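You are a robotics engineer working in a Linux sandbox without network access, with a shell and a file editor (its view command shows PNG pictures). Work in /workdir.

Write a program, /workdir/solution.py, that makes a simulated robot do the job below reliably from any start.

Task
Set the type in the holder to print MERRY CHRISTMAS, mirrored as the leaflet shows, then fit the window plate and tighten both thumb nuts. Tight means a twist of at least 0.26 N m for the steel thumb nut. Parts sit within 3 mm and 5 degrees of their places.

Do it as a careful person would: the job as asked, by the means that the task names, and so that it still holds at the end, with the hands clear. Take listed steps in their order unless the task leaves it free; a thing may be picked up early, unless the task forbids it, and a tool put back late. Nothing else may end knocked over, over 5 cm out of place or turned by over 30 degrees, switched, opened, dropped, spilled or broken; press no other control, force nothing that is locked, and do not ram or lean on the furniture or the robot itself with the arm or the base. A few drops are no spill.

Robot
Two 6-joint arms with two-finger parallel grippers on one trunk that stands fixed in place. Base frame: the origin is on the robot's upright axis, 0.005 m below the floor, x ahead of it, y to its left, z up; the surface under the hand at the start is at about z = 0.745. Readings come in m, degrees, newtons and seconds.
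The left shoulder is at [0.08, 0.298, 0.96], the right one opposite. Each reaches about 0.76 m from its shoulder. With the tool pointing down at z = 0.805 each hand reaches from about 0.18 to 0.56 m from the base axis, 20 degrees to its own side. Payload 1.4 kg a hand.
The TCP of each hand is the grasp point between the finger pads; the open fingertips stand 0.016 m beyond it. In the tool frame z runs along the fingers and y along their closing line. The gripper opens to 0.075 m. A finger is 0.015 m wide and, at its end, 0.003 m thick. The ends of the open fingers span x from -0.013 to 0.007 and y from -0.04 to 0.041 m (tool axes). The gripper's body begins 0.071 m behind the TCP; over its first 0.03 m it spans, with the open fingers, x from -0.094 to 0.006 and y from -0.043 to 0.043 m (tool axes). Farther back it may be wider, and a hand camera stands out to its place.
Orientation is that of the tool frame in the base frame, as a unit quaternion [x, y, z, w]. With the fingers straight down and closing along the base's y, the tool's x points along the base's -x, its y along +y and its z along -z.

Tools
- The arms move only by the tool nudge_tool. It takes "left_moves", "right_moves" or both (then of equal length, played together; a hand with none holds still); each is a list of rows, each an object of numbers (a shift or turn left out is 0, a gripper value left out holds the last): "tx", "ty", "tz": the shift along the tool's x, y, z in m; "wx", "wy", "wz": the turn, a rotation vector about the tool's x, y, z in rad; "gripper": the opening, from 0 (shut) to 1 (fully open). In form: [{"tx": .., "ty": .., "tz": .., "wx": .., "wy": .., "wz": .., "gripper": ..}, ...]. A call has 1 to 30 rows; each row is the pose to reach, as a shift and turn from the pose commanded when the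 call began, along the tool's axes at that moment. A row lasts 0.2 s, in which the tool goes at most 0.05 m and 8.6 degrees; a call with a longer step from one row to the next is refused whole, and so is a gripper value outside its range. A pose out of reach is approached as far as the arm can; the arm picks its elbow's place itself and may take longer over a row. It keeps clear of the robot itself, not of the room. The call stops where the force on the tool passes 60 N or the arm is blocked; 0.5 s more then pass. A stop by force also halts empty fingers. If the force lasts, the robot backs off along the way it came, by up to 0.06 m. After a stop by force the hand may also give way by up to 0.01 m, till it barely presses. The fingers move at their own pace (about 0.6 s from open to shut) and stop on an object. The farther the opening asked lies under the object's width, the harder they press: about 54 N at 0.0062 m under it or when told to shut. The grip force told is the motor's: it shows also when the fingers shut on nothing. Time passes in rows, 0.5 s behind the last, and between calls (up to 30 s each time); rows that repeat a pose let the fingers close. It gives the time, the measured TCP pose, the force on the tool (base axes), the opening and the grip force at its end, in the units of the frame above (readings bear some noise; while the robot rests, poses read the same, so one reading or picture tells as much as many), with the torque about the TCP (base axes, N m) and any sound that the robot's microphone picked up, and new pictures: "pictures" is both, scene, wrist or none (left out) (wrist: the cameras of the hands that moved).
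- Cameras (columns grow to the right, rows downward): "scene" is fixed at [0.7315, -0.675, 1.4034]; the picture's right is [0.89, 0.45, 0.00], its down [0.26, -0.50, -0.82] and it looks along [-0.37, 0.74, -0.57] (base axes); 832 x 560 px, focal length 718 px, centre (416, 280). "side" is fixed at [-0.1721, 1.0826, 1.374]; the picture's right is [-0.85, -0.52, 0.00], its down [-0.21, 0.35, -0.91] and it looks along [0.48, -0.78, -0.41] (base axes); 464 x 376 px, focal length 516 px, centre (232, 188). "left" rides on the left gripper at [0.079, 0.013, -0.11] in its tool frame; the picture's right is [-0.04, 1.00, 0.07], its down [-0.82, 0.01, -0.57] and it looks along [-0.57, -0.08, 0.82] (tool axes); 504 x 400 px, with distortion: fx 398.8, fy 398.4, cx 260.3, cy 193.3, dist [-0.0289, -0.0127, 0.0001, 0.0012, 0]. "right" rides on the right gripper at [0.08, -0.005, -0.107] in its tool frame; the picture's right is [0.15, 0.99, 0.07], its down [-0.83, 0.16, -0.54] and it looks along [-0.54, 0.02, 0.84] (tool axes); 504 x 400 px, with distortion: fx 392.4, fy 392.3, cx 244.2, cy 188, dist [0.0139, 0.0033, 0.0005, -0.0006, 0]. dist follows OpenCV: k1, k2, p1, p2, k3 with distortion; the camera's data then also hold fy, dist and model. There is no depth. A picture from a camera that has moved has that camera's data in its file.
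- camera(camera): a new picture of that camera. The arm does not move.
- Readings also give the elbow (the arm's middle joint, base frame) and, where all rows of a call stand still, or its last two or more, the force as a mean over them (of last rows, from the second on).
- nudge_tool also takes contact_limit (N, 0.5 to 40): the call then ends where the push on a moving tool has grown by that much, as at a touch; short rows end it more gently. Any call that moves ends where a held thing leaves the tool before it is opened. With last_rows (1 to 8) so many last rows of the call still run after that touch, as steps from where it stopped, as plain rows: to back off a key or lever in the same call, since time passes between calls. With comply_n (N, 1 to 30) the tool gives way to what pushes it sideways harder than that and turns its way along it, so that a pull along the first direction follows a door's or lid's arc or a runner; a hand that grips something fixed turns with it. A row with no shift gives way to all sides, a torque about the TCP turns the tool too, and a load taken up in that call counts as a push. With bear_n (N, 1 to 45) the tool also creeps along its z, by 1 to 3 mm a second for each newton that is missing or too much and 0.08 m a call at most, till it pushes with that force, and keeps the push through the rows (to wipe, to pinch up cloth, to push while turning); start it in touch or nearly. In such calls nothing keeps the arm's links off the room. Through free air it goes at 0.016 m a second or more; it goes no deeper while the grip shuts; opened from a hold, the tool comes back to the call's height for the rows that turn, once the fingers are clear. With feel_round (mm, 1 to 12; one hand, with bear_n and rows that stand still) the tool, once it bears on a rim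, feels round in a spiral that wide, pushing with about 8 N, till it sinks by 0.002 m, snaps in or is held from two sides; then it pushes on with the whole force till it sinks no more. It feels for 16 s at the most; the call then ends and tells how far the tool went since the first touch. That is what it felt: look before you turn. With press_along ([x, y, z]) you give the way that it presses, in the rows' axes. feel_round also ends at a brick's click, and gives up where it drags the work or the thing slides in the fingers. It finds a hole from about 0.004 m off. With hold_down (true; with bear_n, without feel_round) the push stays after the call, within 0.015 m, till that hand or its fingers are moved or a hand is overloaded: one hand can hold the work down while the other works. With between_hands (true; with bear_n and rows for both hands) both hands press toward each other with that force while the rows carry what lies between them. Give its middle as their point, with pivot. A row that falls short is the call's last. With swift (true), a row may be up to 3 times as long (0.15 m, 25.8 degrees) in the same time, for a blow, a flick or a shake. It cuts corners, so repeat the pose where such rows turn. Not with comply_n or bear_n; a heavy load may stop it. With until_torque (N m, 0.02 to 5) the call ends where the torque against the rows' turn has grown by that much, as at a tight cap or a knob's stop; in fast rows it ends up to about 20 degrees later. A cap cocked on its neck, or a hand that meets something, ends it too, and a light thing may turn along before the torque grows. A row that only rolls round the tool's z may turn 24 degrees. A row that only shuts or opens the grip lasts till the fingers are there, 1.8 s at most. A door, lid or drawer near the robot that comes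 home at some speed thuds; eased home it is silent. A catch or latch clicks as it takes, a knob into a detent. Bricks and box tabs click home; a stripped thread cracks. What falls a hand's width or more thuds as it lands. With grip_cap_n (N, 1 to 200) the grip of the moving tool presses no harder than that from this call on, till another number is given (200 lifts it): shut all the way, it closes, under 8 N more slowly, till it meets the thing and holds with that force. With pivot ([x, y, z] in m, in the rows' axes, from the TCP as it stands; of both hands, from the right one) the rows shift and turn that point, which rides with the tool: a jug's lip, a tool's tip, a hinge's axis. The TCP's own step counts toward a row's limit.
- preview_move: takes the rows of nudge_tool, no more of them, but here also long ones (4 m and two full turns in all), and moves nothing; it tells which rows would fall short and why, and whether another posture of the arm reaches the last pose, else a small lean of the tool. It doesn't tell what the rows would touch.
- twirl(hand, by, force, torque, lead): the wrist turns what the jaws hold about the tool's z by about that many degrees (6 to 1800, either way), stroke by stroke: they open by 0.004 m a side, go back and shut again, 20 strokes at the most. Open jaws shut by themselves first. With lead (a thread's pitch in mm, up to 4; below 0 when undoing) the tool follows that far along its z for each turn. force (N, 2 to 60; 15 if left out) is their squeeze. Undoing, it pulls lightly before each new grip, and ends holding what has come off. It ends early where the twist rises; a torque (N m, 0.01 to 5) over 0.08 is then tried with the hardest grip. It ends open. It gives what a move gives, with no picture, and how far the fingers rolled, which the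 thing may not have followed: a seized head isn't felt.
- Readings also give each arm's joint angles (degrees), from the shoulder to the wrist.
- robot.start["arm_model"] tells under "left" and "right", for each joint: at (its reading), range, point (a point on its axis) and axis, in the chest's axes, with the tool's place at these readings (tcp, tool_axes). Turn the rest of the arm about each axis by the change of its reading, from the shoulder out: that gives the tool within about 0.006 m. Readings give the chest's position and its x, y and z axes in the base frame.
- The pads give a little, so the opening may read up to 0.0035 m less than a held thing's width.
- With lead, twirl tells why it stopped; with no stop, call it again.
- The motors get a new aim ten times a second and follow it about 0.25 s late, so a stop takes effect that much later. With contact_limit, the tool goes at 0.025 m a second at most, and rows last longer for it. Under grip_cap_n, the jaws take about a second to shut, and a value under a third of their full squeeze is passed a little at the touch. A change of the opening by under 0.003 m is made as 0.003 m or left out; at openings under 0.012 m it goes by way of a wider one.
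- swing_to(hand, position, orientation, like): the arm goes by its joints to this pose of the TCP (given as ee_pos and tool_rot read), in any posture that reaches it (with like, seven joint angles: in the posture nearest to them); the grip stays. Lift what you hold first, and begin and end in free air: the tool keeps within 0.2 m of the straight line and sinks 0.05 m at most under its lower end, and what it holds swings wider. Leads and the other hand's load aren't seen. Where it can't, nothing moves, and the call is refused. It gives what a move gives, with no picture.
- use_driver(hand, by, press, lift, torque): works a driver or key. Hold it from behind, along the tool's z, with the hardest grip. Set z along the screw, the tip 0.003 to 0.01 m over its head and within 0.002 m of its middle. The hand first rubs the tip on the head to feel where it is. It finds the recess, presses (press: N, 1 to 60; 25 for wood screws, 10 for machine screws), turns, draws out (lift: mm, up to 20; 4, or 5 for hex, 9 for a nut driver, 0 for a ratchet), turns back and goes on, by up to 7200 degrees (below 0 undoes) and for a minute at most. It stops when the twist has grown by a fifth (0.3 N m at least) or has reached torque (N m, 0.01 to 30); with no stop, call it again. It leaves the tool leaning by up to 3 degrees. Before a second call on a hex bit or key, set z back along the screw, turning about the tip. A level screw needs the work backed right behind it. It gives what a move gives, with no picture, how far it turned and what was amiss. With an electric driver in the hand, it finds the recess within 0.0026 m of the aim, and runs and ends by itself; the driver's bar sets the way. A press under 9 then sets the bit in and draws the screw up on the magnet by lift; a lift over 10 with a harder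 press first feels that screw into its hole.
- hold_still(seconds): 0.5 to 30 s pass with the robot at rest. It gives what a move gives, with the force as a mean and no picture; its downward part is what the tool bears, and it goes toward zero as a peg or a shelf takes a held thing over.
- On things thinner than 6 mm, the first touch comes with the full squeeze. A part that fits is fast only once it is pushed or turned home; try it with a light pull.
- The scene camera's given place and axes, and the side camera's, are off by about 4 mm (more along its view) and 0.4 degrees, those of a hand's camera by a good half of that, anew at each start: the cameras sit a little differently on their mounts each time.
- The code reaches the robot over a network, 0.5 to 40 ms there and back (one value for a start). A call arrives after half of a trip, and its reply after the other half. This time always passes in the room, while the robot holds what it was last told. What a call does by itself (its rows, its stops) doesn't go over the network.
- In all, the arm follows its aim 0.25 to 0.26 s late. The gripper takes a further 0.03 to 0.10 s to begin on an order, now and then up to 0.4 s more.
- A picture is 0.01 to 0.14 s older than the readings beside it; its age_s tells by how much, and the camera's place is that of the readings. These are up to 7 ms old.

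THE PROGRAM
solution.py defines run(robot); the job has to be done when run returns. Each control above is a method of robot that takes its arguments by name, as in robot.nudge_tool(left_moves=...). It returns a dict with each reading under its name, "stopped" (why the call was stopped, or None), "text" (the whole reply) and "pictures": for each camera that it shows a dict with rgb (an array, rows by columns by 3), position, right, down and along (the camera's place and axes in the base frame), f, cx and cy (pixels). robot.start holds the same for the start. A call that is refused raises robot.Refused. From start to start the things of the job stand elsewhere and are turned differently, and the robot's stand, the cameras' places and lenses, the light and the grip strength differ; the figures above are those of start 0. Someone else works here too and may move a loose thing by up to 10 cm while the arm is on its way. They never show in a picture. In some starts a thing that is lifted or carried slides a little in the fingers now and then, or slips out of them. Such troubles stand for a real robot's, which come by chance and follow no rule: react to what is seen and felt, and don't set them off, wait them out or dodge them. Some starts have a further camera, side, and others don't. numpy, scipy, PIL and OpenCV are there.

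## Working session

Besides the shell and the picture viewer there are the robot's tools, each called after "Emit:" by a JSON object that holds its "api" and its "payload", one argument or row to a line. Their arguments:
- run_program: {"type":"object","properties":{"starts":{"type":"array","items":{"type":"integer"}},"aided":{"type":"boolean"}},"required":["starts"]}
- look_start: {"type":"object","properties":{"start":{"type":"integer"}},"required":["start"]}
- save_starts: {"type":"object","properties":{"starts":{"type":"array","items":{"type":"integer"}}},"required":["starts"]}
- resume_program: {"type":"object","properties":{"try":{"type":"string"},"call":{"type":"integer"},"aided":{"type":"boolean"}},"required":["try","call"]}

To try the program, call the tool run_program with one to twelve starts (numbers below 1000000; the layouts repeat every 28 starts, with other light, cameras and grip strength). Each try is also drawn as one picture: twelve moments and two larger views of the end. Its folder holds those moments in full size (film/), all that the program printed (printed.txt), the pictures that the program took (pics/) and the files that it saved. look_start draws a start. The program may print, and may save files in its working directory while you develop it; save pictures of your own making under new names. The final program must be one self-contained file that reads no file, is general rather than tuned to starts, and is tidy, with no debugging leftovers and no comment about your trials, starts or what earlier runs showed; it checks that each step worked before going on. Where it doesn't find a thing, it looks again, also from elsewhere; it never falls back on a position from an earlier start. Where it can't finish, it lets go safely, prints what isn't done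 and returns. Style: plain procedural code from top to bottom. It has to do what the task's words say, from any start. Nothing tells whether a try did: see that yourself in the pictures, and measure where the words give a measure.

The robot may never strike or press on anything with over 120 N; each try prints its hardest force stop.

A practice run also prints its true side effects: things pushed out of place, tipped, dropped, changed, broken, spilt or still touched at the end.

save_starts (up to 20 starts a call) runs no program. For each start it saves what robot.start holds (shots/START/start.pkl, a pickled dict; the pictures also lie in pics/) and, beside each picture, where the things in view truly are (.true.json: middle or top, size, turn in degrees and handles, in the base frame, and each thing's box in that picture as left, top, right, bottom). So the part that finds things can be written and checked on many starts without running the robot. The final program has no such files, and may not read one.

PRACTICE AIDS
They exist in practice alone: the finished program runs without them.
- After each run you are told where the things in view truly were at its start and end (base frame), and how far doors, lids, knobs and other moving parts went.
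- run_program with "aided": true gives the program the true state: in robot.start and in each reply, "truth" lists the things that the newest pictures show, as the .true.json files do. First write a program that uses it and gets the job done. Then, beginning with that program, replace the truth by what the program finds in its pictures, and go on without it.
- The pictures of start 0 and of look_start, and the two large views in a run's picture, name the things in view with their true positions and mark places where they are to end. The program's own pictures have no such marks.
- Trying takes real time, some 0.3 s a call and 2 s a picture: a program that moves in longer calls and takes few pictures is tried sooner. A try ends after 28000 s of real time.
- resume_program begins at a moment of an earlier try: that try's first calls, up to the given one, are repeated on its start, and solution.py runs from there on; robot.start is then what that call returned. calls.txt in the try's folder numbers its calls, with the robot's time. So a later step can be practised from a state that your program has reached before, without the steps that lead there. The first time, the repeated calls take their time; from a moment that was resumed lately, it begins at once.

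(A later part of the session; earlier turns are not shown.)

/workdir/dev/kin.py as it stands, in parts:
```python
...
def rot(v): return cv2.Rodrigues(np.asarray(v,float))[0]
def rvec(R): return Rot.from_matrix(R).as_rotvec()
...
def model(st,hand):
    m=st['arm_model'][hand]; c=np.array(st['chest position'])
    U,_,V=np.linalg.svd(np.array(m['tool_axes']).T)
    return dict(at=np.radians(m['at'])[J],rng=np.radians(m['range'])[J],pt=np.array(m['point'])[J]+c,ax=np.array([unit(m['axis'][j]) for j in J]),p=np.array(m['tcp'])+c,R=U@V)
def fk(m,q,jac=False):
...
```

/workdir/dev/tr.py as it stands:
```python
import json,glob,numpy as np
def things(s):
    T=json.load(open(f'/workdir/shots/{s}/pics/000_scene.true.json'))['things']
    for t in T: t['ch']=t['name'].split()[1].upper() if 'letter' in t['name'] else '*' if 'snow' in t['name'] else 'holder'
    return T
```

Emit:
{"api": "run_program", "payload": {
  "starts": [0,2,7,21,24,18]
}}

```text
start 0: the program ran to its end; ended at 404 s after 180 calls; force stops 0; side effects: none; picture: runs/007_start0/film.png
truly, at the start (base frame, m): wooden type holder middle [0.527, 0.102, 0.771], turned -88.0 degrees; snowflake type block middle [0.42, -0.08, 0.759], turned -87.0 degrees; letter m type block middle [0.528, 0.399, 0.767], turned -105.0 degrees; letter e type block middle [0.695, 0.358, 0.763], turned -103.0 degrees; letter r type block middle [0.44, 0.468, 0.763], turned -25.0 degrees; letter r type block middle [0.518, -0.101, 0.767], turned 28.0 degrees; letter y type block middle [0.417, 0.232, 0.767], turned 169.0 degrees; snowflake type block middle [0.449, 0.024, 0.767], turned -116.0 degrees; letter c type block middle [0.59, -0.167, 0.767], turned -131.0 degrees; letter h type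 block middle [0.491, -0.065, 0.767], turned -107.0 degrees; letter r type block middle [0.427, 0.077, 0.767], turned 3.0 degrees; letter i type block middle [0.362, 0.049, 0.759], turned 135.0 degrees; letter s type block middle [0.321, 0.115, 0.759], turned 134.0 degrees; letter t type block middle [0.383, -0.128, 0.759], turned -110.0 degrees; letter m type block middle [0.357, 0.361, 0.759], turned -171.0 degrees; letter a type block middle [0.678, -0.041, 0.767], turned 6.0 degrees
truly, at the end (base frame, m): wooden type holder middle [0.527, 0.102, 0.771], turned -88.0 degrees; snowflake type block middle [0.42, -0.08, 0.759], turned -87.0 degrees; letter m type block middle [0.528, 0.399, 0.767], turned -105.0 degrees; letter e type block middle [0.695, 0.358, 0.763], turned -103.0 degrees; letter r type block middle [0.44, 0.468, 0.763], turned -25.0 degrees; letter r type block middle [0.518, -0.101, 0.767], turned 28.0 degrees; letter y type block middle [0.417, 0.232, 0.767], turned 169.0 degrees; snowflake type block middle [0.449, 0.024, 0.767], turned -116.0 degrees; letter c type block middle [0.59, -0.167, 0.767], turned -131.0 degrees; letter h type block middle [0.491, -0.065, 0.767], turned -107.0 degrees; letter r type block middle [0.427, 0.077, 0.767], turned 3.0 degrees; letter i type block middle [0.362, 0.049, 0.759], turned 135.0 degrees; letter s type block middle [0.321, 0.115, 0.759], turned 134.0 degrees; letter t type block middle [0.383, -0.128, 0.759], turned -110.0 degrees; letter m type block middle [0.357, 0.361, 0.759], turned -171.0 degrees; letter a type block middle [0.678, -0.041, 0.767], turned 6.0 degrees
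skip left 35 0.22
skip left 0 0.22
skip left -35 0.22
skip left -60 0.22
skip left -45 0.4
skip left -25 0.4
skip left -5 0.4
skip left 15 0.4
skip left 15 0.53
skip left 0 0.53
skip left -15 0.53
skip left -30 0.53
skip right 35 0.22
skip right 0 0.22
skip right -35 0.22
skip right -60 0.22
skip right -45 0.4
skip right -25 0.4
skip right -5 0.4
skip right 15 0.4
skip right 15 0.53
skip right 0 0.53
skip right -15 0.53
skip right -30 0.53
208.87853336334229

start 2: the program ran to its end; ended at 405 s after 182 calls; force stops 0; side effects: none; picture: runs/007_start2/film.png
truly, at the start (base frame, m): wooden type holder middle [0.534, 0.074, 0.774], turned -94.0 degrees; snowflake type block middle [0.378, 0.43, 0.762], turned 29.0 degrees; letter m type block middle [0.332, -0.057, 0.762], turned -74.0 degrees; letter e type block middle [0.712, 0.269, 0.755], turned 3.0 degrees; letter r type block middle [0.581, 0.386, 0.769], turned 2.0 degrees; letter r type block middle [0.623, -0.065, 0.769], turned 177.0 degrees; letter y type block middle [0.345, 0.128, 0.762], turned -128.0 degrees; snowflake type block middle [0.344, 0.253, 0.755], turned -128.0 degrees; letter c type block middle [0.45, 0.046, 0.769], turned -168.0 degrees; letter h type block middle [0.337, -0.192, 0.762], turned 52.0 degrees; letter r type block middle [0.373, 0.03, 0.762], turned 76.0 degrees; letter i type block middle [0.362, -0.126, 0.762], turned -155.0 degrees; letter s type block middle [0.363, 0.222, 0.765], turned 91.0 degrees; letter t type block middle [0.568, -0.258, 0.755], turned -51.0 degrees; letter m type block middle [0.313, 0.309, 0.762], turned -30.0 degrees; letter a type block middle [0.42, 0.125, 0.769], turned 173.0 degrees
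truly, at the end (base frame, m): wooden type holder middle [0.534, 0.074, 0.774], turned -94.0 degrees; snowflake type block middle [0.378, 0.43, 0.762], turned 29.0 degrees; letter m type block middle [0.332, -0.057, 0.762], turned -74.0 degrees; letter e type block middle [0.712, 0.269, 0.755], turned 3.0 degrees; letter r type block middle [0.581, 0.386, 0.769], turned 2.0 degrees; letter r type block middle [0.623, -0.065, 0.769], turned 177.0 degrees; letter y type block middle [0.345, 0.128, 0.762], turned -128.0 degrees; snowflake type block middle [0.344, 0.253, 0.755], turned -128.0 degrees; letter c type block middle [0.45, 0.046, 0.769], turned -168.0 degrees; letter h type block middle [0.337, -0.192, 0.762], turned 52.0 degrees; letter r type block middle [0.373, 0.03, 0.762], turned 76.0 degrees; letter i type block middle [0.362, -0.126, 0.762], turned -155.0 degrees; letter s type block middle [0.363, 0.222, 0.765], turned 91.0 degrees; letter t type block middle [0.568, -0.258, 0.755], turned -51.0 degrees; letter m type block middle [0.313, 0.309, 0.762], turned -30.0 degrees; letter a type block middle [0.42, 0.125, 0.769], turned 173.0 degrees
skip left 35 0.22
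skip left 0 0.22
skip left -35 0.22
skip left -60 0.22
skip left -45 0.4
skip left -25 0.4
skip left -5 0.4
skip left 15 0.4
skip left 15 0.53
skip left 0 0.53
skip left -15 0.53
skip left -30 0.53
skip right 35 0.22
skip right 0 0.22
skip right -35 0.22
skip right -60 0.22
skip right -45 0.4
skip right -25 0.4
skip right -5 0.4
skip right 15 0.4
skip right 15 0.53
skip right 0 0.53
skip right -15 0.53
skip right -30 0.53
210.59822463989258

start 7: the program ran to its end; ended at 417 s after 181 calls; force stops 0; side effects: none; picture: runs/007_start7/film.png
truly, at the start (base frame, m): wooden type holder middle [0.49, -0.079, 0.756], turned -107.0 degrees; snowflake type block middle [0.286, 0.199, 0.744], turned -127.0 degrees; letter m type block middle [0.312, -0.236, 0.744], turned -89.0 degrees; letter e type block middle [0.534, -0.282, 0.752], turned -31.0 degrees; letter r type block middle [0.342, 0.14, 0.744], turned 132.0 degrees; letter r type block middle [0.348, -0.031, 0.744], turned 171.0 degrees; letter y type block middle [0.291, -0.362, 0.744], turned -152.0 degrees; snowflake type block middle [0.381, 0.146, 0.739], turned -47.0 degrees; letter c type block middle [0.407, -0.366, 0.752], turned -161.0 degrees; letter h type block middle [0.559, 0.065, 0.752], turned -160.0 degrees; letter r type block middle [0.392, 0.27, 0.744], turned -43.0 degrees; letter i type block middle [0.439, -0.456, 0.744], turned -58.0 degrees; letter s type block middle [0.422, -0.038, 0.752], turned -108.0 degrees; letter t type block middle [0.38, -0.046, 0.739], turned -33.0 degrees; letter m type block middle [0.369, 0.032, 0.744], turned -35.0 degrees; letter a type block middle [0.514, 0.172, 0.752], turned 160.0 degrees
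truly, at the end (base frame, m): wooden type holder middle [0.49, -0.079, 0.756], turned -107.0 degrees; snowflake type block middle [0.286, 0.199, 0.744], turned -127.0 degrees; letter m type block middle [0.312, -0.236, 0.744], turned -89.0 degrees; letter e type block middle [0.534, -0.282, 0.752], turned -31.0 degrees; letter r type block middle [0.342, 0.14, 0.744], turned 132.0 degrees; letter r type block middle [0.348, -0.031, 0.744], turned 171.0 degrees; letter y type block middle [0.291, -0.362, 0.744], turned -152.0 degrees; snowflake type block middle [0.381, 0.146, 0.739], turned -47.0 degrees; letter c type block middle [0.407, -0.366, 0.752], turned -161.0 degrees; letter h type block middle [0.559, 0.065, 0.752], turned -160.0 degrees; letter r type block middle [0.392, 0.27, 0.744], turned -43.0 degrees; letter i type block middle [0.439, -0.456, 0.744], turned -58.0 degrees; letter s type block middle [0.422, -0.038, 0.752], turned -108.0 degrees; letter t type block middle [0.38, -0.046, 0.739], turned -33.0 degrees; letter m type block middle [0.369, 0.032, 0.744], turned -35.0 degrees; letter a type block middle [0.514, 0.172, 0.752], turned 160.0 degrees
skip left 35 0.22
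skip left 0 0.22
skip left -35 0.22
skip left -60 0.22
skip left -45 0.4
skip left -25 0.4
skip left -5 0.4
skip left 15 0.4
skip left 15 0.53
skip left 0 0.53
skip left -15 0.53
skip left -30 0.53
skip right 35 0.22
skip right 0 0.22
skip right -35 0.22
skip right -60 0.22
skip right -45 0.4
skip right -25 0.4
skip right -5 0.4
skip right 15 0.4
skip right 15 0.53
skip right 0 0.53
skip right -15 0.53
skip right -30 0.53
217.24695134162903

start 21: the program ran to its end; ended at 404 s after 179 calls; force stops 0; side effects: none; picture: runs/007_start21/film.png
truly, at the start (base frame, m): wooden type holder middle [0.542, -0.008, 0.76], turned -76.0 degrees; snowflake type block middle [0.332, 0.225, 0.748], turned -140.0 degrees; letter m type block middle [0.48, -0.168, 0.756], turned 128.0 degrees; letter e type block middle [0.474, 0.202, 0.756], turned -173.0 degrees; letter r type block middle [0.334, -0.004, 0.748], turned -157.0 degrees; letter r type block middle [0.465, -0.23, 0.742], turned 40.0 degrees; letter y type block middle [0.735, -0.225, 0.756], turned 34.0 degrees; snowflake type block middle [0.374, -0.052, 0.748], turned -3.0 degrees; letter c type block middle [0.555, 0.244, 0.756], turned -153.0 degrees; letter h type block middle [0.538, -0.402, 0.745], turned -169.0 degrees; letter r type block middle [0.389, 0.022, 0.745], turned -67.0 degrees; letter i type block middle [0.35, -0.099, 0.748], turned 101.0 degrees; letter s type block middle [0.281, 0.081, 0.748], turned 159.0 degrees; letter t type block middle [0.42, -0.119, 0.745], turned 113.0 degrees; letter m type block middle [0.55, 0.154, 0.756], turned -163.0 degrees; letter a type block middle [0.55, -0.33, 0.756], turned 73.0 degrees
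truly, at the end (base frame, m): wooden type holder middle [0.542, -0.008, 0.76], turned -76.0 degrees; snowflake type block middle [0.332, 0.225, 0.748], turned -140.0 degrees; letter m type block middle [0.48, -0.168, 0.756], turned 128.0 degrees; letter e type block middle [0.474, 0.202, 0.756], turned -173.0 degrees; letter r type block middle [0.334, -0.004, 0.748], turned -157.0 degrees; letter r type block middle [0.465, -0.23, 0.742], turned 40.0 degrees; letter y type block middle [0.735, -0.225, 0.756], turned 34.0 degrees; snowflake type block middle [0.374, -0.052, 0.748], turned -3.0 degrees; letter c type block middle [0.555, 0.244, 0.756], turned -153.0 degrees; letter h type block middle [0.538, -0.402, 0.745], turned -169.0 degrees; letter r type block middle [0.389, 0.022, 0.745], turned -67.0 degrees; letter i type block middle [0.35, -0.099, 0.748], turned 101.0 degrees; letter s type block middle [0.281, 0.081, 0.748], turned 159.0 degrees; letter t type block middle [0.42, -0.119, 0.745], turned 113.0 degrees; letter m type block middle [0.55, 0.154, 0.756], turned -163.0 degrees; letter a type block middle [0.55, -0.33, 0.756], turned 73.0 degrees
skip left 35 0.22
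skip left 0 0.22
skip left -35 0.22
skip left -60 0.22
skip left -45 0.4
skip left -25 0.4
skip left -5 0.4
skip left 15 0.4
skip left 15 0.53
skip left 0 0.53
skip left -15 0.53
skip left -30 0.53
skip right 35 0.22
skip right 0 0.22
skip right -35 0.22
skip right -60 0.22
skip right -45 0.4
skip right -25 0.4
skip right -5 0.4
skip right 15 0.4
skip right 15 0.53
skip right 0 0.53
skip right -15 0.53
skip right -30 0.53
209.16899871826172

start 24: the program ran to its end; ended at 416 s after 182 calls; force stops 0; side effects: none; picture: runs/007_start24/film.png
truly, at the start (base frame, m): wooden type holder middle [0.517, -0.001, 0.766], turned -97.0 degrees; snowflake type block middle [0.585, 0.161, 0.761], turned -39.0 degrees; letter m type block middle [0.357, 0.083, 0.754], turned 35.0 degrees; letter e type block middle [0.621, -0.291, 0.761], turned 119.0 degrees; letter r type block middle [0.394, 0.048, 0.747], turned 29.0 degrees; letter r type block middle [0.406, -0.383, 0.75], turned -19.0 degrees; letter y type block middle [0.355, -0.355, 0.754], turned -36.0 degrees; snowflake type block middle [0.77, 0.216, 0.761], turned -41.0 degrees; letter c type block middle [0.489, 0.268, 0.761], turned 72.0 degrees; letter h type block middle [0.442, -0.177, 0.761], turned 4.0 degrees; letter r type block middle [0.441, -0.002, 0.761], turned -15.0 degrees; letter i type block middle [0.591, 0.245, 0.761], turned -16.0 degrees; letter s type block middle [0.361, -0.249, 0.761], turned 167.0 degrees; letter t type block middle [0.486, -0.24, 0.761], turned 147.0 degrees; letter m type block middle [0.494, 0.358, 0.754], turned 79.0 degrees; letter a type block middle [0.458, 0.16, 0.761], turned -175.0 degrees
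truly, at the end (base frame, m): wooden type holder middle [0.517, -0.001, 0.766], turned -97.0 degrees; snowflake type block middle [0.585, 0.161, 0.761], turned -39.0 degrees; letter m type block middle [0.357, 0.083, 0.754], turned 35.0 degrees; letter e type block middle [0.621, -0.291, 0.761], turned 119.0 degrees; letter r type block middle [0.394, 0.048, 0.747], turned 29.0 degrees; letter r type block middle [0.406, -0.383, 0.75], turned -19.0 degrees; letter y type block middle [0.355, -0.355, 0.754], turned -36.0 degrees; snowflake type block middle [0.77, 0.216, 0.761], turned -41.0 degrees; letter c type block middle [0.489, 0.268, 0.761], turned 72.0 degrees; letter h type block middle [0.442, -0.177, 0.761], turned 4.0 degrees; letter r type block middle [0.441, -0.002, 0.761], turned -15.0 degrees; letter i type block middle [0.591, 0.245, 0.761], turned -16.0 degrees; letter s type block middle [0.361, -0.249, 0.761], turned 167.0 degrees; letter t type block middle [0.486, -0.24, 0.761], turned 147.0 degrees; letter m type block middle [0.494, 0.358, 0.754], turned 79.0 degrees; letter a type block middle [0.458, 0.16, 0.761], turned -175.0 degrees
skip left 35 0.22
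skip left 0 0.22
skip left -35 0.22
skip left -60 0.22
skip left -45 0.4
skip left -25 0.4
skip left -5 0.4
skip left 15 0.4
skip left 15 0.53
skip left 0 0.53
skip left -15 0.53
skip left -30 0.53
skip right 35 0.22
skip right 0 0.22
skip right -35 0.22
skip right -60 0.22
skip right -45 0.4
skip right -25 0.4
skip right -5 0.4
skip right 15 0.4
skip right 15 0.53
skip right 0 0.53
skip right -15 0.53
skip right -30 0.53
218.39935398101807

start 18: the program ran to its end; ended at 426 s after 190 calls; force stops 0; side effects: none; picture: runs/007_start18/film.png
truly, at the start (base frame, m): wooden type holder middle [0.587, -0.007, 0.757], turned -86.0 degrees; snowflake type block middle [0.426, 0.058, 0.745], turned -176.0 degrees; letter m type block middle [0.491, -0.215, 0.745], turned -153.0 degrees; letter e type block middle [0.516, -0.112, 0.753], turned 101.0 degrees; letter r type block middle [0.402, -0.076, 0.745], turned -113.0 degrees; letter r type block middle [0.495, 0.067, 0.753], turned -28.0 degrees; letter y type block middle [0.35, -0.271, 0.745], turned 70.0 degrees; snowflake type block middle [0.416, 0.208, 0.739], turned -19.0 degrees; letter c type block middle [0.574, 0.196, 0.753], turned -86.0 degrees; letter h type block middle [0.449, -0.34, 0.745], turned -128.0 degrees; letter r type block middle [0.463, 0.172, 0.753], turned -2.0 degrees; letter i type block middle [0.521, -0.277, 0.753], turned 48.0 degrees; letter s type block middle [0.345, 0.156, 0.745], turned -50.0 degrees; letter t type block middle [0.734, 0.172, 0.753], turned -122.0 degrees; letter m type block middle [0.732, -0.296, 0.753], turned -89.0 degrees; letter a type block middle [0.745, -0.219, 0.753], turned 157.0 degrees
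truly, at the end (base frame, m): wooden type holder middle [0.587, -0.007, 0.757], turned -86.0 degrees; snowflake type block middle [0.426, 0.058, 0.745], turned -176.0 degrees; letter m type block middle [0.491, -0.215, 0.745], turned -153.0 degrees; letter e type block middle [0.516, -0.112, 0.753], turned 101.0 degrees; letter r type block middle [0.402, -0.076, 0.745], turned -113.0 degrees; letter r type block middle [0.495, 0.067, 0.753], turned -28.0 degrees; letter y type block middle [0.35, -0.271, 0.745], turned 70.0 degrees; snowflake type block middle [0.416, 0.208, 0.739], turned -19.0 degrees; letter c type block middle [0.574, 0.196, 0.753], turned -86.0 degrees; letter h type block middle [0.449, -0.34, 0.745], turned -128.0 degrees; letter r type block middle [0.463, 0.172, 0.753], turned -2.0 degrees; letter i type block middle [0.521, -0.277, 0.753], turned 48.0 degrees; letter s type block middle [0.345, 0.156, 0.745], turned -50.0 degrees; letter t type block middle [0.734, 0.172, 0.753], turned -122.0 degrees; letter m type block middle [0.732, -0.296, 0.753], turned -89.0 degrees; letter a type block middle [0.745, -0.219, 0.753], turned 157.0 degrees
skip left 35 0.22
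skip left 0 0.22
skip left -35 0.22
skip left -60 0.22
skip left -45 0.4
skip left -25 0.4
skip left -5 0.4
skip left 15 0.4
skip left 15 0.53
skip left 0 0.53
skip left -15 0.53
skip left -30 0.53
skip right 35 0.22
skip right 0 0.22
skip right -35 0.22
skip right -60 0.22
skip right -45 0.4
skip right -25 0.4
skip right -5 0.4
skip right 15 0.4
skip right 15 0.53
skip right 0 0.53
skip right -15 0.53
skip right -30 0.53
218.74780344963074
```

```bash
df -h /workdir | tail -1
```

```text
/dev/vda        252G  1.8G   80G   3% /
```

```bash
cd /workdir
cat > dev/gridfit.py <<'EOF'
import sys;sys.path.insert(0,'/workdir/dev')
from kin import *;from plot import *;from tr import *
import pickle
from scipy.optimize import least_squares
np.set_printoptions(precision=2,suppress=True,linewidth=170)
def load(path):
    am,ch,log=pickle.load(open(path,'rb'))
    M={h:model({'arm_model':am,'chest position':ch},h) for h in('left','right')}
    for l in log:
        for c in l['pictures'].values():
            c['rgb']=cv2.imdecode(c['rgb'],1)
            U,_,V=np.linalg.svd(np.c_[c['right'],c['down'],c['along']]);c['R']=U@V
            c['K']=np.array([[c['f'],0,c['cx']-.5],[0,c.get('fy',c['f']),c['cy']-.5],[0,0,1]])
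    return M,log
def rays(c,uv):
    x=cv2.undistortPoints(np.asarray(uv,float).reshape(-1,1,2),c['K'],np.array(c.get('dist',np.zeros(5)))).reshape(-1,2)
    return np.c_[x,np.ones(len(x))]
def ridges(c):
    im=c['rgb'].astype(np.float32)
    b=cv2.GaussianBlur(im,(0,0),1.5)
    teal=((b[...,1]>1.25*b[...,0]+3)&(b[...,2]>1.2*b[...,0]+3)).astype(np.uint8)
    teal=cv2.erode(cv2.morphologyEx(teal,cv2.MORPH_CLOSE,np.ones((5,5))),np.ones((9,9)))
    g=cv2.GaussianBlur(np.log(im.sum(2)+30),(0,0),1.2)
    xx,yy,xy=[cv2.Sobel(g,-1,a,b_,ksize=3)/4 for a,b_ in((2,0),(0,2),(1,1))]
    lam=(xx+yy)/2-np.hypot((xx-yy)/2,xy)
    A=cv2.GaussianBlur(yy-xx,(0,0),2.);B=cv2.GaussianBlur(-2*xy,(0,0),2.)
    gx,gy=cv2.Sobel(g,-1,1,0)/8,cv2.Sobel(g,-1,0,1)/8
    A=cv2.GaussianBlur(gx*gx-gy*gy,(0,0),2.5);B=cv2.GaussianBlur(2*gx*gy,(0,0),2.5);C=cv2.GaussianBlur(gx*gx+gy*gy,(0,0),2.5)
    th=.5*np.arctan2(B,A);nx,ny=np.cos(th),np.sin(th)
    t=-(gx*nx+gy*ny)/np.minimum(lam,-1e-6)
    v,u=np.nonzero((teal>0)&(lam<-0.012)&(np.abs(t)<.5)&(np.hypot(A,B)>0.7*C))
    n=np.c_[nx[v,u],ny[v,u]];p=np.c_[u,v]+n*t[v,u,None]
    return p,n
def gridpose(c,zmat,yaw0=None,pitch=None):
    p,n=ridges(c)
    if len(p)<300: return None
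    a=rays(c,p);b=rays(c,p+n[:,::-1]*[1,-1]);N=np.cross(a,b);N/=np.linalg.norm(N,axis=1)[:,None]
    R=c['R'];W=N@R.T
    yaw=np.angle(np.exp(4j*np.arctan2(W[:,1],W[:,0])).sum())/4
    if yaw0 is not None: yaw=yaw0+(yaw-yaw0+np.pi/4)%(np.pi/2)-np.pi/4
    R=rot([0,0,-yaw])@R
    for sg in (0.15,0.1,0.06,0.04,0.03,0.03):
        W=N@R.T;k=(np.abs(W[:,1])<np.abs(W[:,0])).astype(int);D=np.eye(3)[k]
        e=(W*D).sum(1);Jm=np.cross(W,D);w=1/(1+(e/sg)**2)
        R=rot(-np.linalg.lstsq(Jm*w[:,None],e*w,rcond=None)[0])@R
    ok=np.abs(e)<0.08;a=a[ok];k=1-k[ok];n=n[ok];p=p[ok]
    h0=c['position'][2]-zmat
    def co(R):
        W=a@R.T;return (W[:,:2]/-W[:,2:])[np.arange(len(k)),k],-W[:,2]/np.linalg.norm(W,axis=1)
    x,cs=co(R)
    fs=h0/(np.exp(np.linspace(np.log(0.014),np.log(0.035),500)) if pitch is None else pitch*np.exp(np.linspace(-.25,.25,300)))
    Z=np.array([(np.exp(2j*np.pi*fs[:,None]*x[k==i])*cs[k==i]**3).sum(1) for i in(0,1)])
    i=np.abs(Z).sum(0).argmax();f=fs[i];o=-np.angle(Z[:,i])/2/np.pi
    a2=rays(c,p+n);W=a2@R.T;px=np.abs((W[:,:2]/-W[:,2:])[np.arange(len(k)),k]-x)*f
    def res(v):
        y=co(rot(v[:3])@R)[0]*v[5]+v[3:5][k];return (y-np.round(y))/px
    v=np.r_[0,0,0,o,f]
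    for fsq in(3,.5): r=least_squares(res,v,loss='cauchy',f_scale=fsq);v=r.x
    inl=np.abs(r.fun)<1
    cov=np.linalg.inv(r.jac.T@r.jac)
    return dict(R=rot(v[:3])@R,o=v[3:5],f=v[5],inl=inl.mean(),n=inl.sum(),rms=r.fun[inl].std(),h0=h0,sd=np.degrees(np.sqrt(np.trace(cov[:3,:3]))))
if __name__=='__main__':
    for s in (0,2,7,21,24,18):
        M,log=load(f'runs/007_start{s}/log.pkl');zm=things(s)[0]['foot_top_z'][0]
        G=[gridpose(l['pictures'][l['h']],zm,0) for l in log]
        pit=np.median([g['h0']/g['f'] for g in G if g and g['inl']>.7])
        G=[gridpose(l['pictures'][l['h']],zm,0,pit) for l in log]
        ok=[g for g in G if g and g['inl']>.8]
        print(s,'pitch',pit,len(ok),len(G),np.median([g['rms'] for g in ok]),np.median([g['sd'] for g in ok]))
        if s==0:
          for l,g in list(zip(log,G))[:30]:
            if g: print(l['h'][0],np.array(l[l['h']+'_joint angles'])[J].round(0),np.degrees(rvec(g['R']@l['pictures'][l['h']]['R'].T)),'%.2f %d %.2f pitch %.2f'%(g['inl'],g['n'],g['sd'],1000*g['h0']/g['f']))
        pickle.dump(G,open(f'dev/G{s}.pkl','wb'))
EOF
time python3 dev/gridfit.py
```

```text
0 pitch 0.019397120045238796 21 57 0.41370213604790185 0.18727544971203644
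l [-53.   9.  86.  85.  91.  -3.] [  9.62 -27.5   -2.44] 0.80 246 0.46 pitch 17.42
l [ 5. 46. 70. 79. 77. 53.] [ 0.36 -6.74 -9.67] 0.56 1058 0.10 pitch 20.43
l [ 11.  46.  70.  56. 105.  53.] [ -0.91  -3.88 -10.37] 0.79 1772 0.09 pitch 19.64
l [ 33.  28.  94.  41.  70. -48.] [ 2.62 -4.57 -7.07] 0.81 441 0.30 pitch 18.19
l [  9.  39.  79.  39. 110.  40.] [ -0.75  -3.93 -10.75] 0.90 1484 0.13 pitch 19.86
l [ 7. 33. 97. 49. 71. 88.] [ 0.71 -6.5  -9.38] 0.63 725 0.13 pitch 19.99
l [47. 59. 43. 62. 99. 13.] [ 1.06 -4.   -7.89] 0.81 1082 0.13 pitch 20.25
l [ 21.  19. 110.  40. 118.  69.] [ -1.16  -3.19 -10.76] 0.88 1430 0.13 pitch 19.38
l [ 37.  31.  87.  48. 108.  57.] [ 1.65 -5.28 -7.67] 0.69 1010 0.09 pitch 21.14
l [ 21.  22. 108.  33.  86. -14.] [ 0.75 -6.49 -9.24] 0.90 942 0.18 pitch 20.82
l [31. 49. 52. 63. 93. 16.] [ 1.69 -3.93 -7.87] 0.76 1054 0.16 pitch 19.20
l [ 24.  49.  59.  73.  80. -78.] [ 1.94 -2.77 -9.31] 0.75 862 0.13 pitch 18.14
l [-1. 35. 91. 64. 88. 66.] [ -1.31  -4.96 -10.57] 0.67 1331 0.12 pitch 19.88
l [12. 33. 92. 58. 96. 43.] [ -1.15  -6.   -10.32] 0.71 1394 0.17 pitch 20.70
l [24. 54. 51. 75. 69. 77.] [ 0.98 -6.68 -8.59] 0.61 1391 0.11 pitch 20.37
l [39. 55. 48. 70. 94. 42.] [ 1.12 -4.15 -8.12] 0.77 952 0.11 pitch 20.30
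l [ 36.  41.  84.  56. 105. -83.] [-0.15 -2.07 -9.57] 0.60 568 0.27 pitch 19.38
l [ 20.  52.  60.  51. 113.  66.] [ -0.79  -4.22 -10.69] 0.87 785 0.23 pitch 19.93
l [ 42.  40.  73.  48. 105.  52.] [ 0.21 -2.49 -8.87] 0.77 901 0.14 pitch 20.32
l [ 30.  46.  63.  60.  92. -23.] [-0.74 -3.75 -9.86] 0.65 612 0.17 pitch 19.14
l [ 18.  34.  84.  58.  72. -94.] [ 0.19 -2.74 -9.43] 0.71 659 0.19 pitch 18.24
l [  8.  30.  93.  52.  84. -91.] [ 0.58 -2.47 -9.58] 0.73 1747 0.09 pitch 18.18
l [ 17.  44.  66.  74.  98. -31.] [ 2.65 -4.78 -9.32] 0.69 1309 0.17 pitch 19.49
l [  8.  42.  73.  62.  93. 104.] [ -1.63  -3.65 -10.52] 0.61 1316 0.11 pitch 18.48
l [ 17.  34.  86.  50.  64. -56.] [-1.15 -3.63 -8.64] 0.54 405 0.15 pitch 21.92
l [ 12.  25.  93.  56.  76. -66.] [ 0.28 -2.62 -9.44] 0.71 680 0.14 pitch 18.44
l [ 40.  66.  30.  77.  76. -40.] [ 2.83 -4.22 -7.95] 0.76 794 0.22 pitch 18.40
l [ 21.  44.  75.  40. 116.  41.] [ -0.19  -3.89 -10.19] 0.72 563 0.20 pitch 20.84
l [ 8. 50. 60. 41. 99.  6.] [ 0.46 -4.69 -9.59] 0.96 632 0.23 pitch 20.74
2 pitch 0.01920333532101081 49 57 0.3026725111714588 0.1442678457410077
7 pitch 0.01881579974329197 51 57 0.2027106697161686 0.1090501283844622
21 pitch 0.01925716812863982 52 57 0.23715606128666267 0.08639332066907224
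24 pitch 0.019131389276444023 50 57 0.22011981732855584 0.1073501175015871
18 pitch 0.01968999582784091 44 57 0.35935916181846483 0.13543107730487272
real	0m29.878s
user	0m44.208s
sys	0m0.274s
```

```bash
cd /workdir; cat > dev/t4.py <<'EOF'
from gridfit import *
def proj(c,R,t,X):
    Y=(X-t)@R;x=Y[...,:2]/Y[...,2:];k1,k2,p1,p2,_=c.get('dist',np.zeros(5));r2=(x**2).sum(-1);a,b=x[...,0],x[...,1];s=1+k1*r2+k2*r2*r2
    return np.stack([(a*s+2*p1*a*b+p2*(r2+2*a*a))*c['K'][0,0]+c['K'][0,2],(b*s+p1*(r2+2*b*b)+2*p2*a*b)*c['K'][1,1]+c['K'][1,2]],-1)
if __name__=='__main__':
  ims=[]
  for s in (0,2,7,21,24,18):
    M,log=load(f'runs/007_start{s}/log.pkl');G=pickle.load(open(f'dev/G{s}.pkl','rb'))
    for h in('left','right'):
        D=[]
        for l,g in zip(log,G):
            if l['h']!=h or not g or g['n']<500: continue
            c=l['pictures'][h];p,n=ridges(c);a=rays(c,p);a2=rays(c,p+n)
            X=lambda a:(a@g['R'].T)[:,:2]/-(a@g['R'].T)[:,2:]*g['f']+g['o']
            b=rays(c,p+n[:,::-1]*[1,-1]);k=np.abs(X(b)-X(a)).argmin(1);I=np.arange(len(k))
            px=np.abs(X(a2)-X(a))[I,k];y=X(a)[I,k];ok=np.abs(y-y.round())/px<3
            D.append((g,a[ok],k[ok],px[ok],y.round()[ok]))
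        D=D[:12]
        def res(v):
            o=[]
            for i,(g,a,k,px,y) in enumerate(D):
                w=v[5+6*i:11+6*i];a=a*1;a[:,:2]=(a[:,:2]+v[2:4]/400)*(1+v[1]+v[4]*(a[:,:2]**2).sum(1,keepdims=True));W=a@(rot(w[:3])@g['R']).T
                o.append(((W[:,:2]/-W[:,2:]*(g['f']+w[5])*[1,1+v[0]]+g['o']+w[3:5])[np.arange(len(k)),k]-y)/px)
            return np.concatenate(o)
        r=least_squares(res,np.zeros(5+6*len(D)),loss='soft_l1',f_scale=.5,x_scale='jac',max_nfev=12)
        print(s,h,'aspect %.4f f %.4f c %.2f %.2f k %.4f'%tuple(r.x[:5]),np.median(np.abs(r.fun)))
EOF
cd /workdir; time python3 dev/t4.py
```

```text
0 left aspect -0.0538 f 0.0062 c -2.25 -1.71 k 0.0015 0.1966423476561498
0 right aspect -0.0565 f 0.0034 c 0.30 0.24 k -0.0010 0.15968596155808523
2 left aspect 0.0216 f 0.0034 c -0.29 1.51 k -0.0003 0.1475976674454821
2 right aspect 0.0154 f 0.0079 c -1.05 0.51 k 0.0032 0.1504432738061976
7 left aspect 0.0017 f 0.0018 c -0.06 0.45 k 0.0004 0.14212323387651482
7 right aspect 0.0012 f -0.0006 c 0.17 -0.42 k 0.0009 0.1355596159328059
21 left aspect -0.0055 f 0.0014 c -0.12 0.77 k 0.0010 0.13214551429138047
21 right aspect -0.0060 f 0.0002 c -0.07 0.04 k -0.0007 0.16069534155286413
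24 left aspect 0.0040 f 0.0037 c 0.28 1.72 k 0.0009 0.1423097178193541
24 right aspect 0.0034 f 0.0028 c -0.22 0.09 k 0.0008 0.1480025446564023
18 left aspect -0.0336 f 0.0081 c 0.24 4.12 k 0.0002 0.14887151141334143
18 right aspect -0.0354 f 0.0024 c -0.19 0.66 k 0.0006 0.16484099426284543
real	0m37.882s
user	1m1.467s
sys	0m0.585s
```

```bash
cd /workdir; python3 - <<'EOF'
import re
s=open('dev/gridfit.py').read()
s=s.replace("def gridpose(c,zmat,yaw0=None,pitch=None):","def gridpose(c,zmat,yaw0=None,pitch=None,asp=0):")
s=s.replace("W=a@R.T;return (W[:,:2]/-W[:,2:])","W=a@R.T;return (W[:,:2]/-W[:,2:]*[1,1+asp])").replace("px=np.abs((W[:,:2]/-W[:,2:])","px=np.abs((W[:,:2]/-W[:,2:]*[1,1+asp])")
s=s[:s.index("if __name__")]+'''if __name__=='__main__':
    for s,asp in ((0,-.055),(2,.018),(7,.0015),(21,-.006),(24,.004),(18,-.035)):
        M,log=load(f'runs/007_start{s}/log.pkl');zm=things(s)[0]['foot_top_z'][0]
        G=[gridpose(l['pictures'][l['h']],zm,0,.0195,asp) for l in log]
        ok=[g for g in G if g and g['inl']>.8]
        print(s,len(ok),len(G),np.median([g['rms'] for g in ok]),np.median([g['sd'] for g in ok]))
        pickle.dump(G,open(f'dev/G{s}.pkl','wb'))
'''
open('dev/gridfit.py','w').write(s)
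EOF
export OMP_NUM_THREADS=1 OPENBLAS_NUM_THREADS=1; python3 dev/gridfit.py
cat > dev/t5.py <<'EOF'
from gridfit import *
def grav(m,q):
    p,R,Jm,P=fk(m,q,True)
    coms=[(1,(P[1]+P[2])/2,1.3),(2,(P[2]+P[3])/2,1.0),(3,P[4],0.45),(4,P[5],0.4),(5,p+R@[-.044,0,-.09],0.6)]
    t=np.zeros(6)
    for j in range(6):
        for k,c,ms in coms:
            if k>=j: t[j]+=Jm[3:,j]@np.cross(c-P[j],[0,0,-9.81*ms])
    return t
if __name__=='__main__':
  for s,asp in ((0,-.055),(2,.018),(7,.0015),(21,-.006),(24,.004),(18,-.035)):
    M,log=load(f'runs/007_start{s}/log.pkl');G=pickle.load(open(f'dev/G{s}.pkl','rb'));zm=things(s)[0]['foot_top_z'][0]
    for h in('left','right'):
        m=M[h];D=[]
        for l,g in zip(log,G):
            if l['h']!=h or not g or g['sd']>.2 or g['inl']<.8: continue
            q=np.radians(l[h+'_joint angles'])[J];c=l['pictures'][h];p,R,Jm,P=fk(m,q,True)
            D.append((q,c,g,R.T@c['R'],R.T@(c['position']-p),grav(m,q),np.tanh((l['qc']-q)/0.005)))
        def pose(v,d,mode):
            q,c,g,Rc,pc,tg,sg=d
            dq=v[:6]*1
            if 'c' in mode: dq=dq+v[18:24]*tg/[1,8,5,1,1,1]
            if 'b' in mode: dq=dq+v[24:30]*sg
            if 'g' in mode: dq=dq+v[24:30]*np.tanh(tg/0.05)
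            if 's' in mode: dq=dq+v[30:36]*(q-D[0][0])
            p,R=fk(m,q+dq)
            Rb=rot([*(v[16:18]*('t' in mode)),v[6]])
            return Rb@(p+R@(pc+v[10:13])),Rb@R@rot(v[7:10])@Rc
        for mode in ('','c','cb','cg','cs','ct'):
            def res(v): return np.r_[np.concatenate([rvec(pose(v,d,mode)[1]@d[2]['R'].T)/.002 for d in D]),v/np.r_[[.05]*6,1,[.05]*3,[.005]*3,[1]*3,[.03]*20]]
            r=least_squares(res,np.zeros(36),max_nfev=5)
            print(s,h,'%-3s'%mode,'rms %.2f'%np.degrees(r.fun[:3*len(D)].std()*.002),end=' ')
            if mode=='c': print(np.degrees(r.x[:6]),np.degrees(r.x[7:10]),np.degrees(r.x[18:24]),end='')
        print()
EOF
time python3 dev/t5.py
```

```text
0 51 57 0.21531341206339283 0.09563730525849175
2 49 57 0.20076964781185141 0.1157098108449556
7 51 57 0.20112857717055427 0.1095991472027848
21 52 57 0.21269327922679857 0.08445131794057523
24 50 57 0.21037284609750934 0.10302870464653355
18 48 57 0.20917107837347532 0.0981997177734344
0 left     rms 0.30 0 left c   rms 0.27 [ 0.02 -1.1  -1.1  -1.1   1.17 -0.74] [0.12 0.09 0.74] [ 0.    0.16  0.59  0.53  1.1  -0.01]0 left cb  rms 0.20 0 left cg  rms 0.26 0 left cs  rms 0.25 0 left ct  rms 0.17 
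0 right     rms 0.21 0 right c   rms 0.16 [-0.02  1.6   1.6   1.6   1.9  -1.22] [-0.04 -0.16 -1.22] [-0.    0.75 -1.95  1.56  0.49  0.04]0 right cb  rms 0.10 0 right cg  rms 0.16 0 right cs  rms 0.15 0 right ct  rms 0.14 
2 left     rms 0.19 2 left c   rms 0.16 [ 0.03 -0.22 -0.22 -0.22 -0.06  1.03] [ 0.22 -0.07 -1.03] [-0.   -0.23  0.68  0.52  0.4  -0.01]2 left cb  rms 0.12 2 left cg  rms 0.15 2 left cs  rms 0.14 2 left ct  rms 0.14 
2 right     rms 0.24 2 right c   rms 0.21 [-0.04 -1.64 -1.64 -1.64 -1.73  2.71] [-0.3  -0.25  2.71] [ 0.    1.32 -0.84  0.59  0.97 -0.  ]2 right cb  rms 0.15 2 right cg  rms 0.21 2 right cs  rms 0.19 2 right ct  rms 0.15 
7 left     rms 0.24 7 left c   rms 0.18 [-0.01  0.75  0.75  0.75 -0.82  0.65] [ 0.2  -0.39 -0.65] [-0.    0.25 -0.03  0.7   1.07 -0.  ]7 left cb  rms 0.11 7 left cg  rms 0.18 7 left cs  rms 0.18 7 left ct  rms 0.16 
7 right     rms 0.23 7 right c   rms 0.19 [ 0.   -0.79 -0.79 -0.79 -0.73  0.59] [-0.11  0.2   0.59] [-0.    0.3   0.27  0.56  0.7   0.03]7 right cb  rms 0.13 7 right cg  rms 0.18 7 right cs  rms 0.18 7 right ct  rms 0.14 
21 left     rms 0.20 21 left c   rms 0.15 [ 0.03  0.89  0.89  0.89 -1.4   0.31] [ 0.2  -0.05 -0.31] [-0.    0.45 -0.65  0.69  0.79 -0.01]21 left cb  rms 0.09 21 left cg  rms 0.14 21 left cs  rms 0.13 21 left ct  rms 0.13 
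21 right     rms 0.20 21 right c   rms 0.17 [-0.03 -0.69 -0.69 -0.69  1.64 -0.24] [ 0.08 -0.07 -0.24] [-0.    0.5   0.78  0.43  0.59  0.01]21 right cb  rms 0.11 21 right cg  rms 0.17 21 right cs  rms 0.15 21 right ct  rms 0.14 
24 left     rms 0.22 24 left c   rms 0.17 [-0.04  0.89  0.89  0.89 -0.39 -1.78] [ 0.01 -0.15  1.78] [ 0.    0.03  0.46  0.61  0.82 -0.01]24 left cb  rms 0.13 24 left cg  rms 0.17 24 left cs  rms 0.16 24 left ct  rms 0.14 
24 right     rms 0.18 24 right c   rms 0.14 [ 0.03 -1.37 -1.37 -1.37  0.5  -0.1 ] [-0.02  0.14 -0.1 ] [-0.    0.42 -0.61  0.76  0.64  0.  ]24 right cb  rms 0.07 24 right cg  rms 0.13 24 right cs  rms 0.13 24 right ct  rms 0.13 
18 left     rms 0.18 18 left c   rms 0.14 [ 0.02 -0.92 -0.92 -0.92  1.29  0.72] [-0.01  0.1  -0.72] [ 0.    0.66 -1.43  0.74  0.77 -0.01]18 left cb  rms 0.10 18 left cg  rms 0.14 18 left cs  rms 0.11 18 left ct  rms 0.13 
18 right     rms 0.17 18 right c   rms 0.15 [-0.02 -0.4  -0.4  -0.4   0.08  1.01] [0.15 0.1  1.01] [-0.    0.26  0.25  0.5   0.26  0.  ]18 right cb  rms 0.11 18 right cg  rms 0.15 18 right cs  rms 0.15 18 right ct  rms 0.12 
real	0m43.148s
user	0m42.165s
sys	0m0.073s
```

```bash
cd /workdir; export OMP_NUM_THREADS=1 OPENBLAS_NUM_THREADS=1; cat > dev/t6.py <<'EOF'
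from t5 import *
for s,asp in ((0,-.055),(2,.018),(7,.0015),(21,-.006),(24,.004),(18,-.035)):
    if str(s) not in sys.argv[1:]: continue
    M,log=load(f'runs/007_start{s}/log.pkl');G=pickle.load(open(f'dev/G{s}.pkl','rb'));zm=things(s)[0]['foot_top_z'][0]
    out={}
    for h in('left','right'):
        m=M[h];D=[];idx=[]
        for i,(l,g) in enumerate(zip(log,G)):
            if l['h']!=h or not g or g['sd']>.2 or g['inl']<.8: continue
            q=np.radians(l[h+'_joint angles'])[J];c=l['pictures'][h];p,R,Jm,P=fk(m,q,True)
            D.append((q,c,g,R.T@c['R'],R.T@(c['position']-p),grav(m,q),np.tanh((l['qc']-q)/0.005)));idx.append(i)
        def pose(v,d,mode):
            q,c,g,Rc,pc,tg,sg=d
            dq=v[:6]*1;dq[0]=0
            if 'c' in mode: dq=dq+v[18:24]*tg/[1,8,5,1,1,1]
            if 'b' in mode: dq=dq+v[24:30]*sg
            p,R=fk(m,q+dq)
            Rb=rot([*(v[16:18]*('t' in mode)),v[6]])
            return Rb@(p+R@(pc+v[10:13])-[.5,0,zm]),Rb@R@rot(v[7:10])@Rc
        v=np.zeros(32)
        for mode in ('c','cx','cbx','cbtx'):
            def res(v):
                o=[];pit=0.0195*(1+v[13])
                for d in D:
                    p,R=pose(v,d,mode);g=d[2]
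                    e=p[:2]/pit*[1,1+asp]+v[14:16]-g['o']
                    o.append(np.r_[rvec(R@g['R'].T)/.002,(e-e.round())*pit/.001*('x' in mode),(p[2]-g['f']*pit+v[30]*('t' in mode))/.001])
                return np.r_[np.concatenate(o),v/np.r_[.02,.02,.02,.05,.05,.05,1,[.004]*3,[.003]*3,[1]*3,[.03]*16]]
            if mode=='cx':
                best=[]
                for k in range(300):
                    w=v.copy();a=np.random.randn(2)*.01*(k>0);w[1:4]+=[*a,-a.sum()];w[13]+=np.random.randn()*.015
                    z=np.mean([np.exp(2j*np.pi*(d[2]['o']-pose(w,d,mode)[0][:2]/(0.0195*(1+w[13]))*[1,1+asp])) for d in D],0);w[14:16]=np.angle(z)/2/np.pi;best.append((np.abs(z).sum(),w))
                v=max(best,key=lambda b:b[0])[1]
            r=least_squares(res,v,max_nfev=6,x_scale='jac');v=r.x
            e=r.fun[:6*len(D)].reshape(-1,6)
            if mode!='c': print(s,h,'%-4s'%mode,'rms %.2f'%np.degrees(e[:,:3].std()*.002),e[:,3:].std(0),*(('pitch %.2f'%(19.5*(1+v[13])),np.degrees(v[1:6]),'cam',np.degrees(v[7:10]),1000*v[10:13],'c',np.degrees(v[19:23]),'b',np.degrees(v[24:30])) if mode=='cbx' else (np.degrees(v[16:18]),) if 't' in mode else ()))
            if mode=='cbx':
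                pit=0.0195*(1+v[13]);Rb=rot([0,0,-v[6]])
                for i,d,ee in zip(idx,D,e):
                    out[i]=(Rb@(pose(v,d,mode)[0]-ee[3:]*.001)+[.5,0,zm],Rb@d[2]['R'])
    pickle.dump(out,open(f'dev/P{s}.pkl','wb'))
EOF
(python3 dev/t6.py 0 2 7 > v/o1 & python3 dev/t6.py 21 24 18 > v/o2; wait); cat v/o1 v/o2 | sed 's/  */ /g' | grep -v -E "^(2|24|18) .*(cx|cbtx)"
```

```text
0 left cx rms 0.29 [4.06 4.3 1.94]
0 left cbx rms 0.22 [3.85 4.54 1.62] pitch 18.63 [-3.84 2.54 -5.11 1.16 -1.56] cam [0.14 0.15 0.14] [ -1.49 -10.25 -5.34] c [ 0.97 2.89 -0.29 0.15] b [-0.22 0. 0.17 -0. -0.22 -0.1 ]
0 left cbtx rms 0.11 [3.77 4.52 1.31] [-0.35 -1.63]
0 right cx rms 0.20 [5.21 3.65 2.74]
0 right cbx rms 0.13 [4.77 3.5 2.73] pitch 18.81 [-0.25 -0.09 3.23 1.89 -2.11] cam [ 0.04 -0.12 0.21] [ -6.61 -16.67 -3.25] c [ 1.06 -0.39 1.27 -0.09] b [-0.23 -0.11 0.12 0.12 -0.17 -0.08]
0 right cbtx rms 0.14 [4.65 3.49 2.22] [-0.45 -0.93]
2 left cbx rms 0.22 [3.78 4.25 2.1 ] pitch 18.26 [-2.62 4.71 -5.07 -0.07 0.76] cam [ 0.61 -0.11 0.26] [ -7.04 -20.2 -2.02] c [ 0.33 2.67 -0.3 1.19] b [-0.2 -0.1 0.14 0.03 0.09 -0.07]
2 right cbx rms 0.24 [4.91 4.26 2.96] pitch 21.44 [-0.08 -7.3 3.98 -1.77 5.76] cam [-0.02 -0.23 0.36] [ 7.91 -24.87 5.3 ] c [ 1.18 -2.24 0.55 0.49] b [ 0.04 -0.21 -0.09 -0.03 -0.06 -0.1 ]
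7 left cx rms 0.19 [2.89 4.11 1.54]
7 left cbx rms 0.11 [2.82 4.01 1.48] pitch 18.87 [-2.7 -0.31 2.06 -0.81 1.41] cam [ 0.2 -0.33 -0.09] [-3.33 5.53 2.32] c [0.93 2.42 0.01 0.39] b [-0.17 -0.13 -0.04 -0.09 -0.14 -0.1 ]
7 left cbtx rms 0.08 [2.84 4.03 1.46] [-0.16 -0.7 ]
7 right cx rms 0.19 [0.53 0.95 0.84]
7 right cbx rms 0.13 [0.37 0.25 0.64] pitch 18.55 [-0.83 -0.72 -1.68 -0.74 1.17] cam [-0.09 0.23 -0.01] [-1.14 1.57 3.4 ] c [0.63 0.78 0.34 0.34] b [-0.2 -0.1 0. -0.05 -0.12 -0.11]
7 right cbtx rms 0.05 [0.33 0.28 0.24] [ 0.01 -1.2 ]
21 left cx rms 0.21 [4.34 4.75 1.91]
21 left cbx rms 0.14 [4.28 3.7 1.42] pitch 18.82 [-0.29 1.67 -1.76 -1.37 0.26] cam [ 0.34 -0.13 0.14] [ -2.48 -11.18 -13.62] c [ 0.22 3.07 -0.11 0.55] b [-0.25 -0.05 0.07 0.03 -0.11 -0.09]
21 left cbtx rms 0.12 [4.29 3.72 1.36] [-0.1 -0.53]
21 right cx rms 0.18 [3.52 4.08 1.95]
21 right cbx rms 0.13 [3.35 2.99 2.14] pitch 17.99 [ 0.24 -3.1 -0.68 1.61 -0.39] cam [ 0.1 -0.07 0.2 ] [ -6.24 -15.23 11.22] c [ 0.19 2.81 -0.11 -0.06] b [-0.34 -0.06 -0.03 -0.08 -0.15 -0.07]
21 right cbtx rms 0.10 [3.2 2.92 1.89] [-0.27 -1.09]
24 left cbx rms 0.15 [3.83 3.86 2.91] pitch 19.84 [-3.42 0.15 4.62 -0.39 -3.72] cam [ 0.04 -0.07 -0.07] [1.46 7.25 7.69] c [0.95 0.66 0.48 0.13] b [-0.16 -0.13 0.06 0.1 -0.08 -0.08]
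24 right cbx rms 0.17 [4.37 4.67 2.15] pitch 19.99 [-4.03 3.65 -6.2 0.44 -0.83] cam [-0.13 0.12 -0.2 ] [ -0.39 16.07 -12.61] c [0.8 1.49 0.56 0.12] b [-0.13 -0.02 0.02 0.12 -0.11 -0.07]
18 left cbx rms 0.23 [5.43 5.79 0.86] pitch 19.34 [ 0.55 -3.07 -1.56 1.2 0.26] cam [0.4 0.08 0.11] [ 0.54 -9.07 -3.13] c [0.29 0.37 0.64 0.7 ] b [-0.12 -0.09 -0.11 0.22 -0.02 -0.05]
18 right cbx rms 0.17 [4.46 4.81 3.3 ] pitch 19.22 [-2.06 0.84 -2.75 0.16 2.6 ] cam [0.32 0.09 0.22] [ -9.32 -14.73 -11.34] c [ 0.64 2.72 -0.04 -0.13] b [-0.1 -0. 0.14 -0.07 -0.05 -0.05]
```

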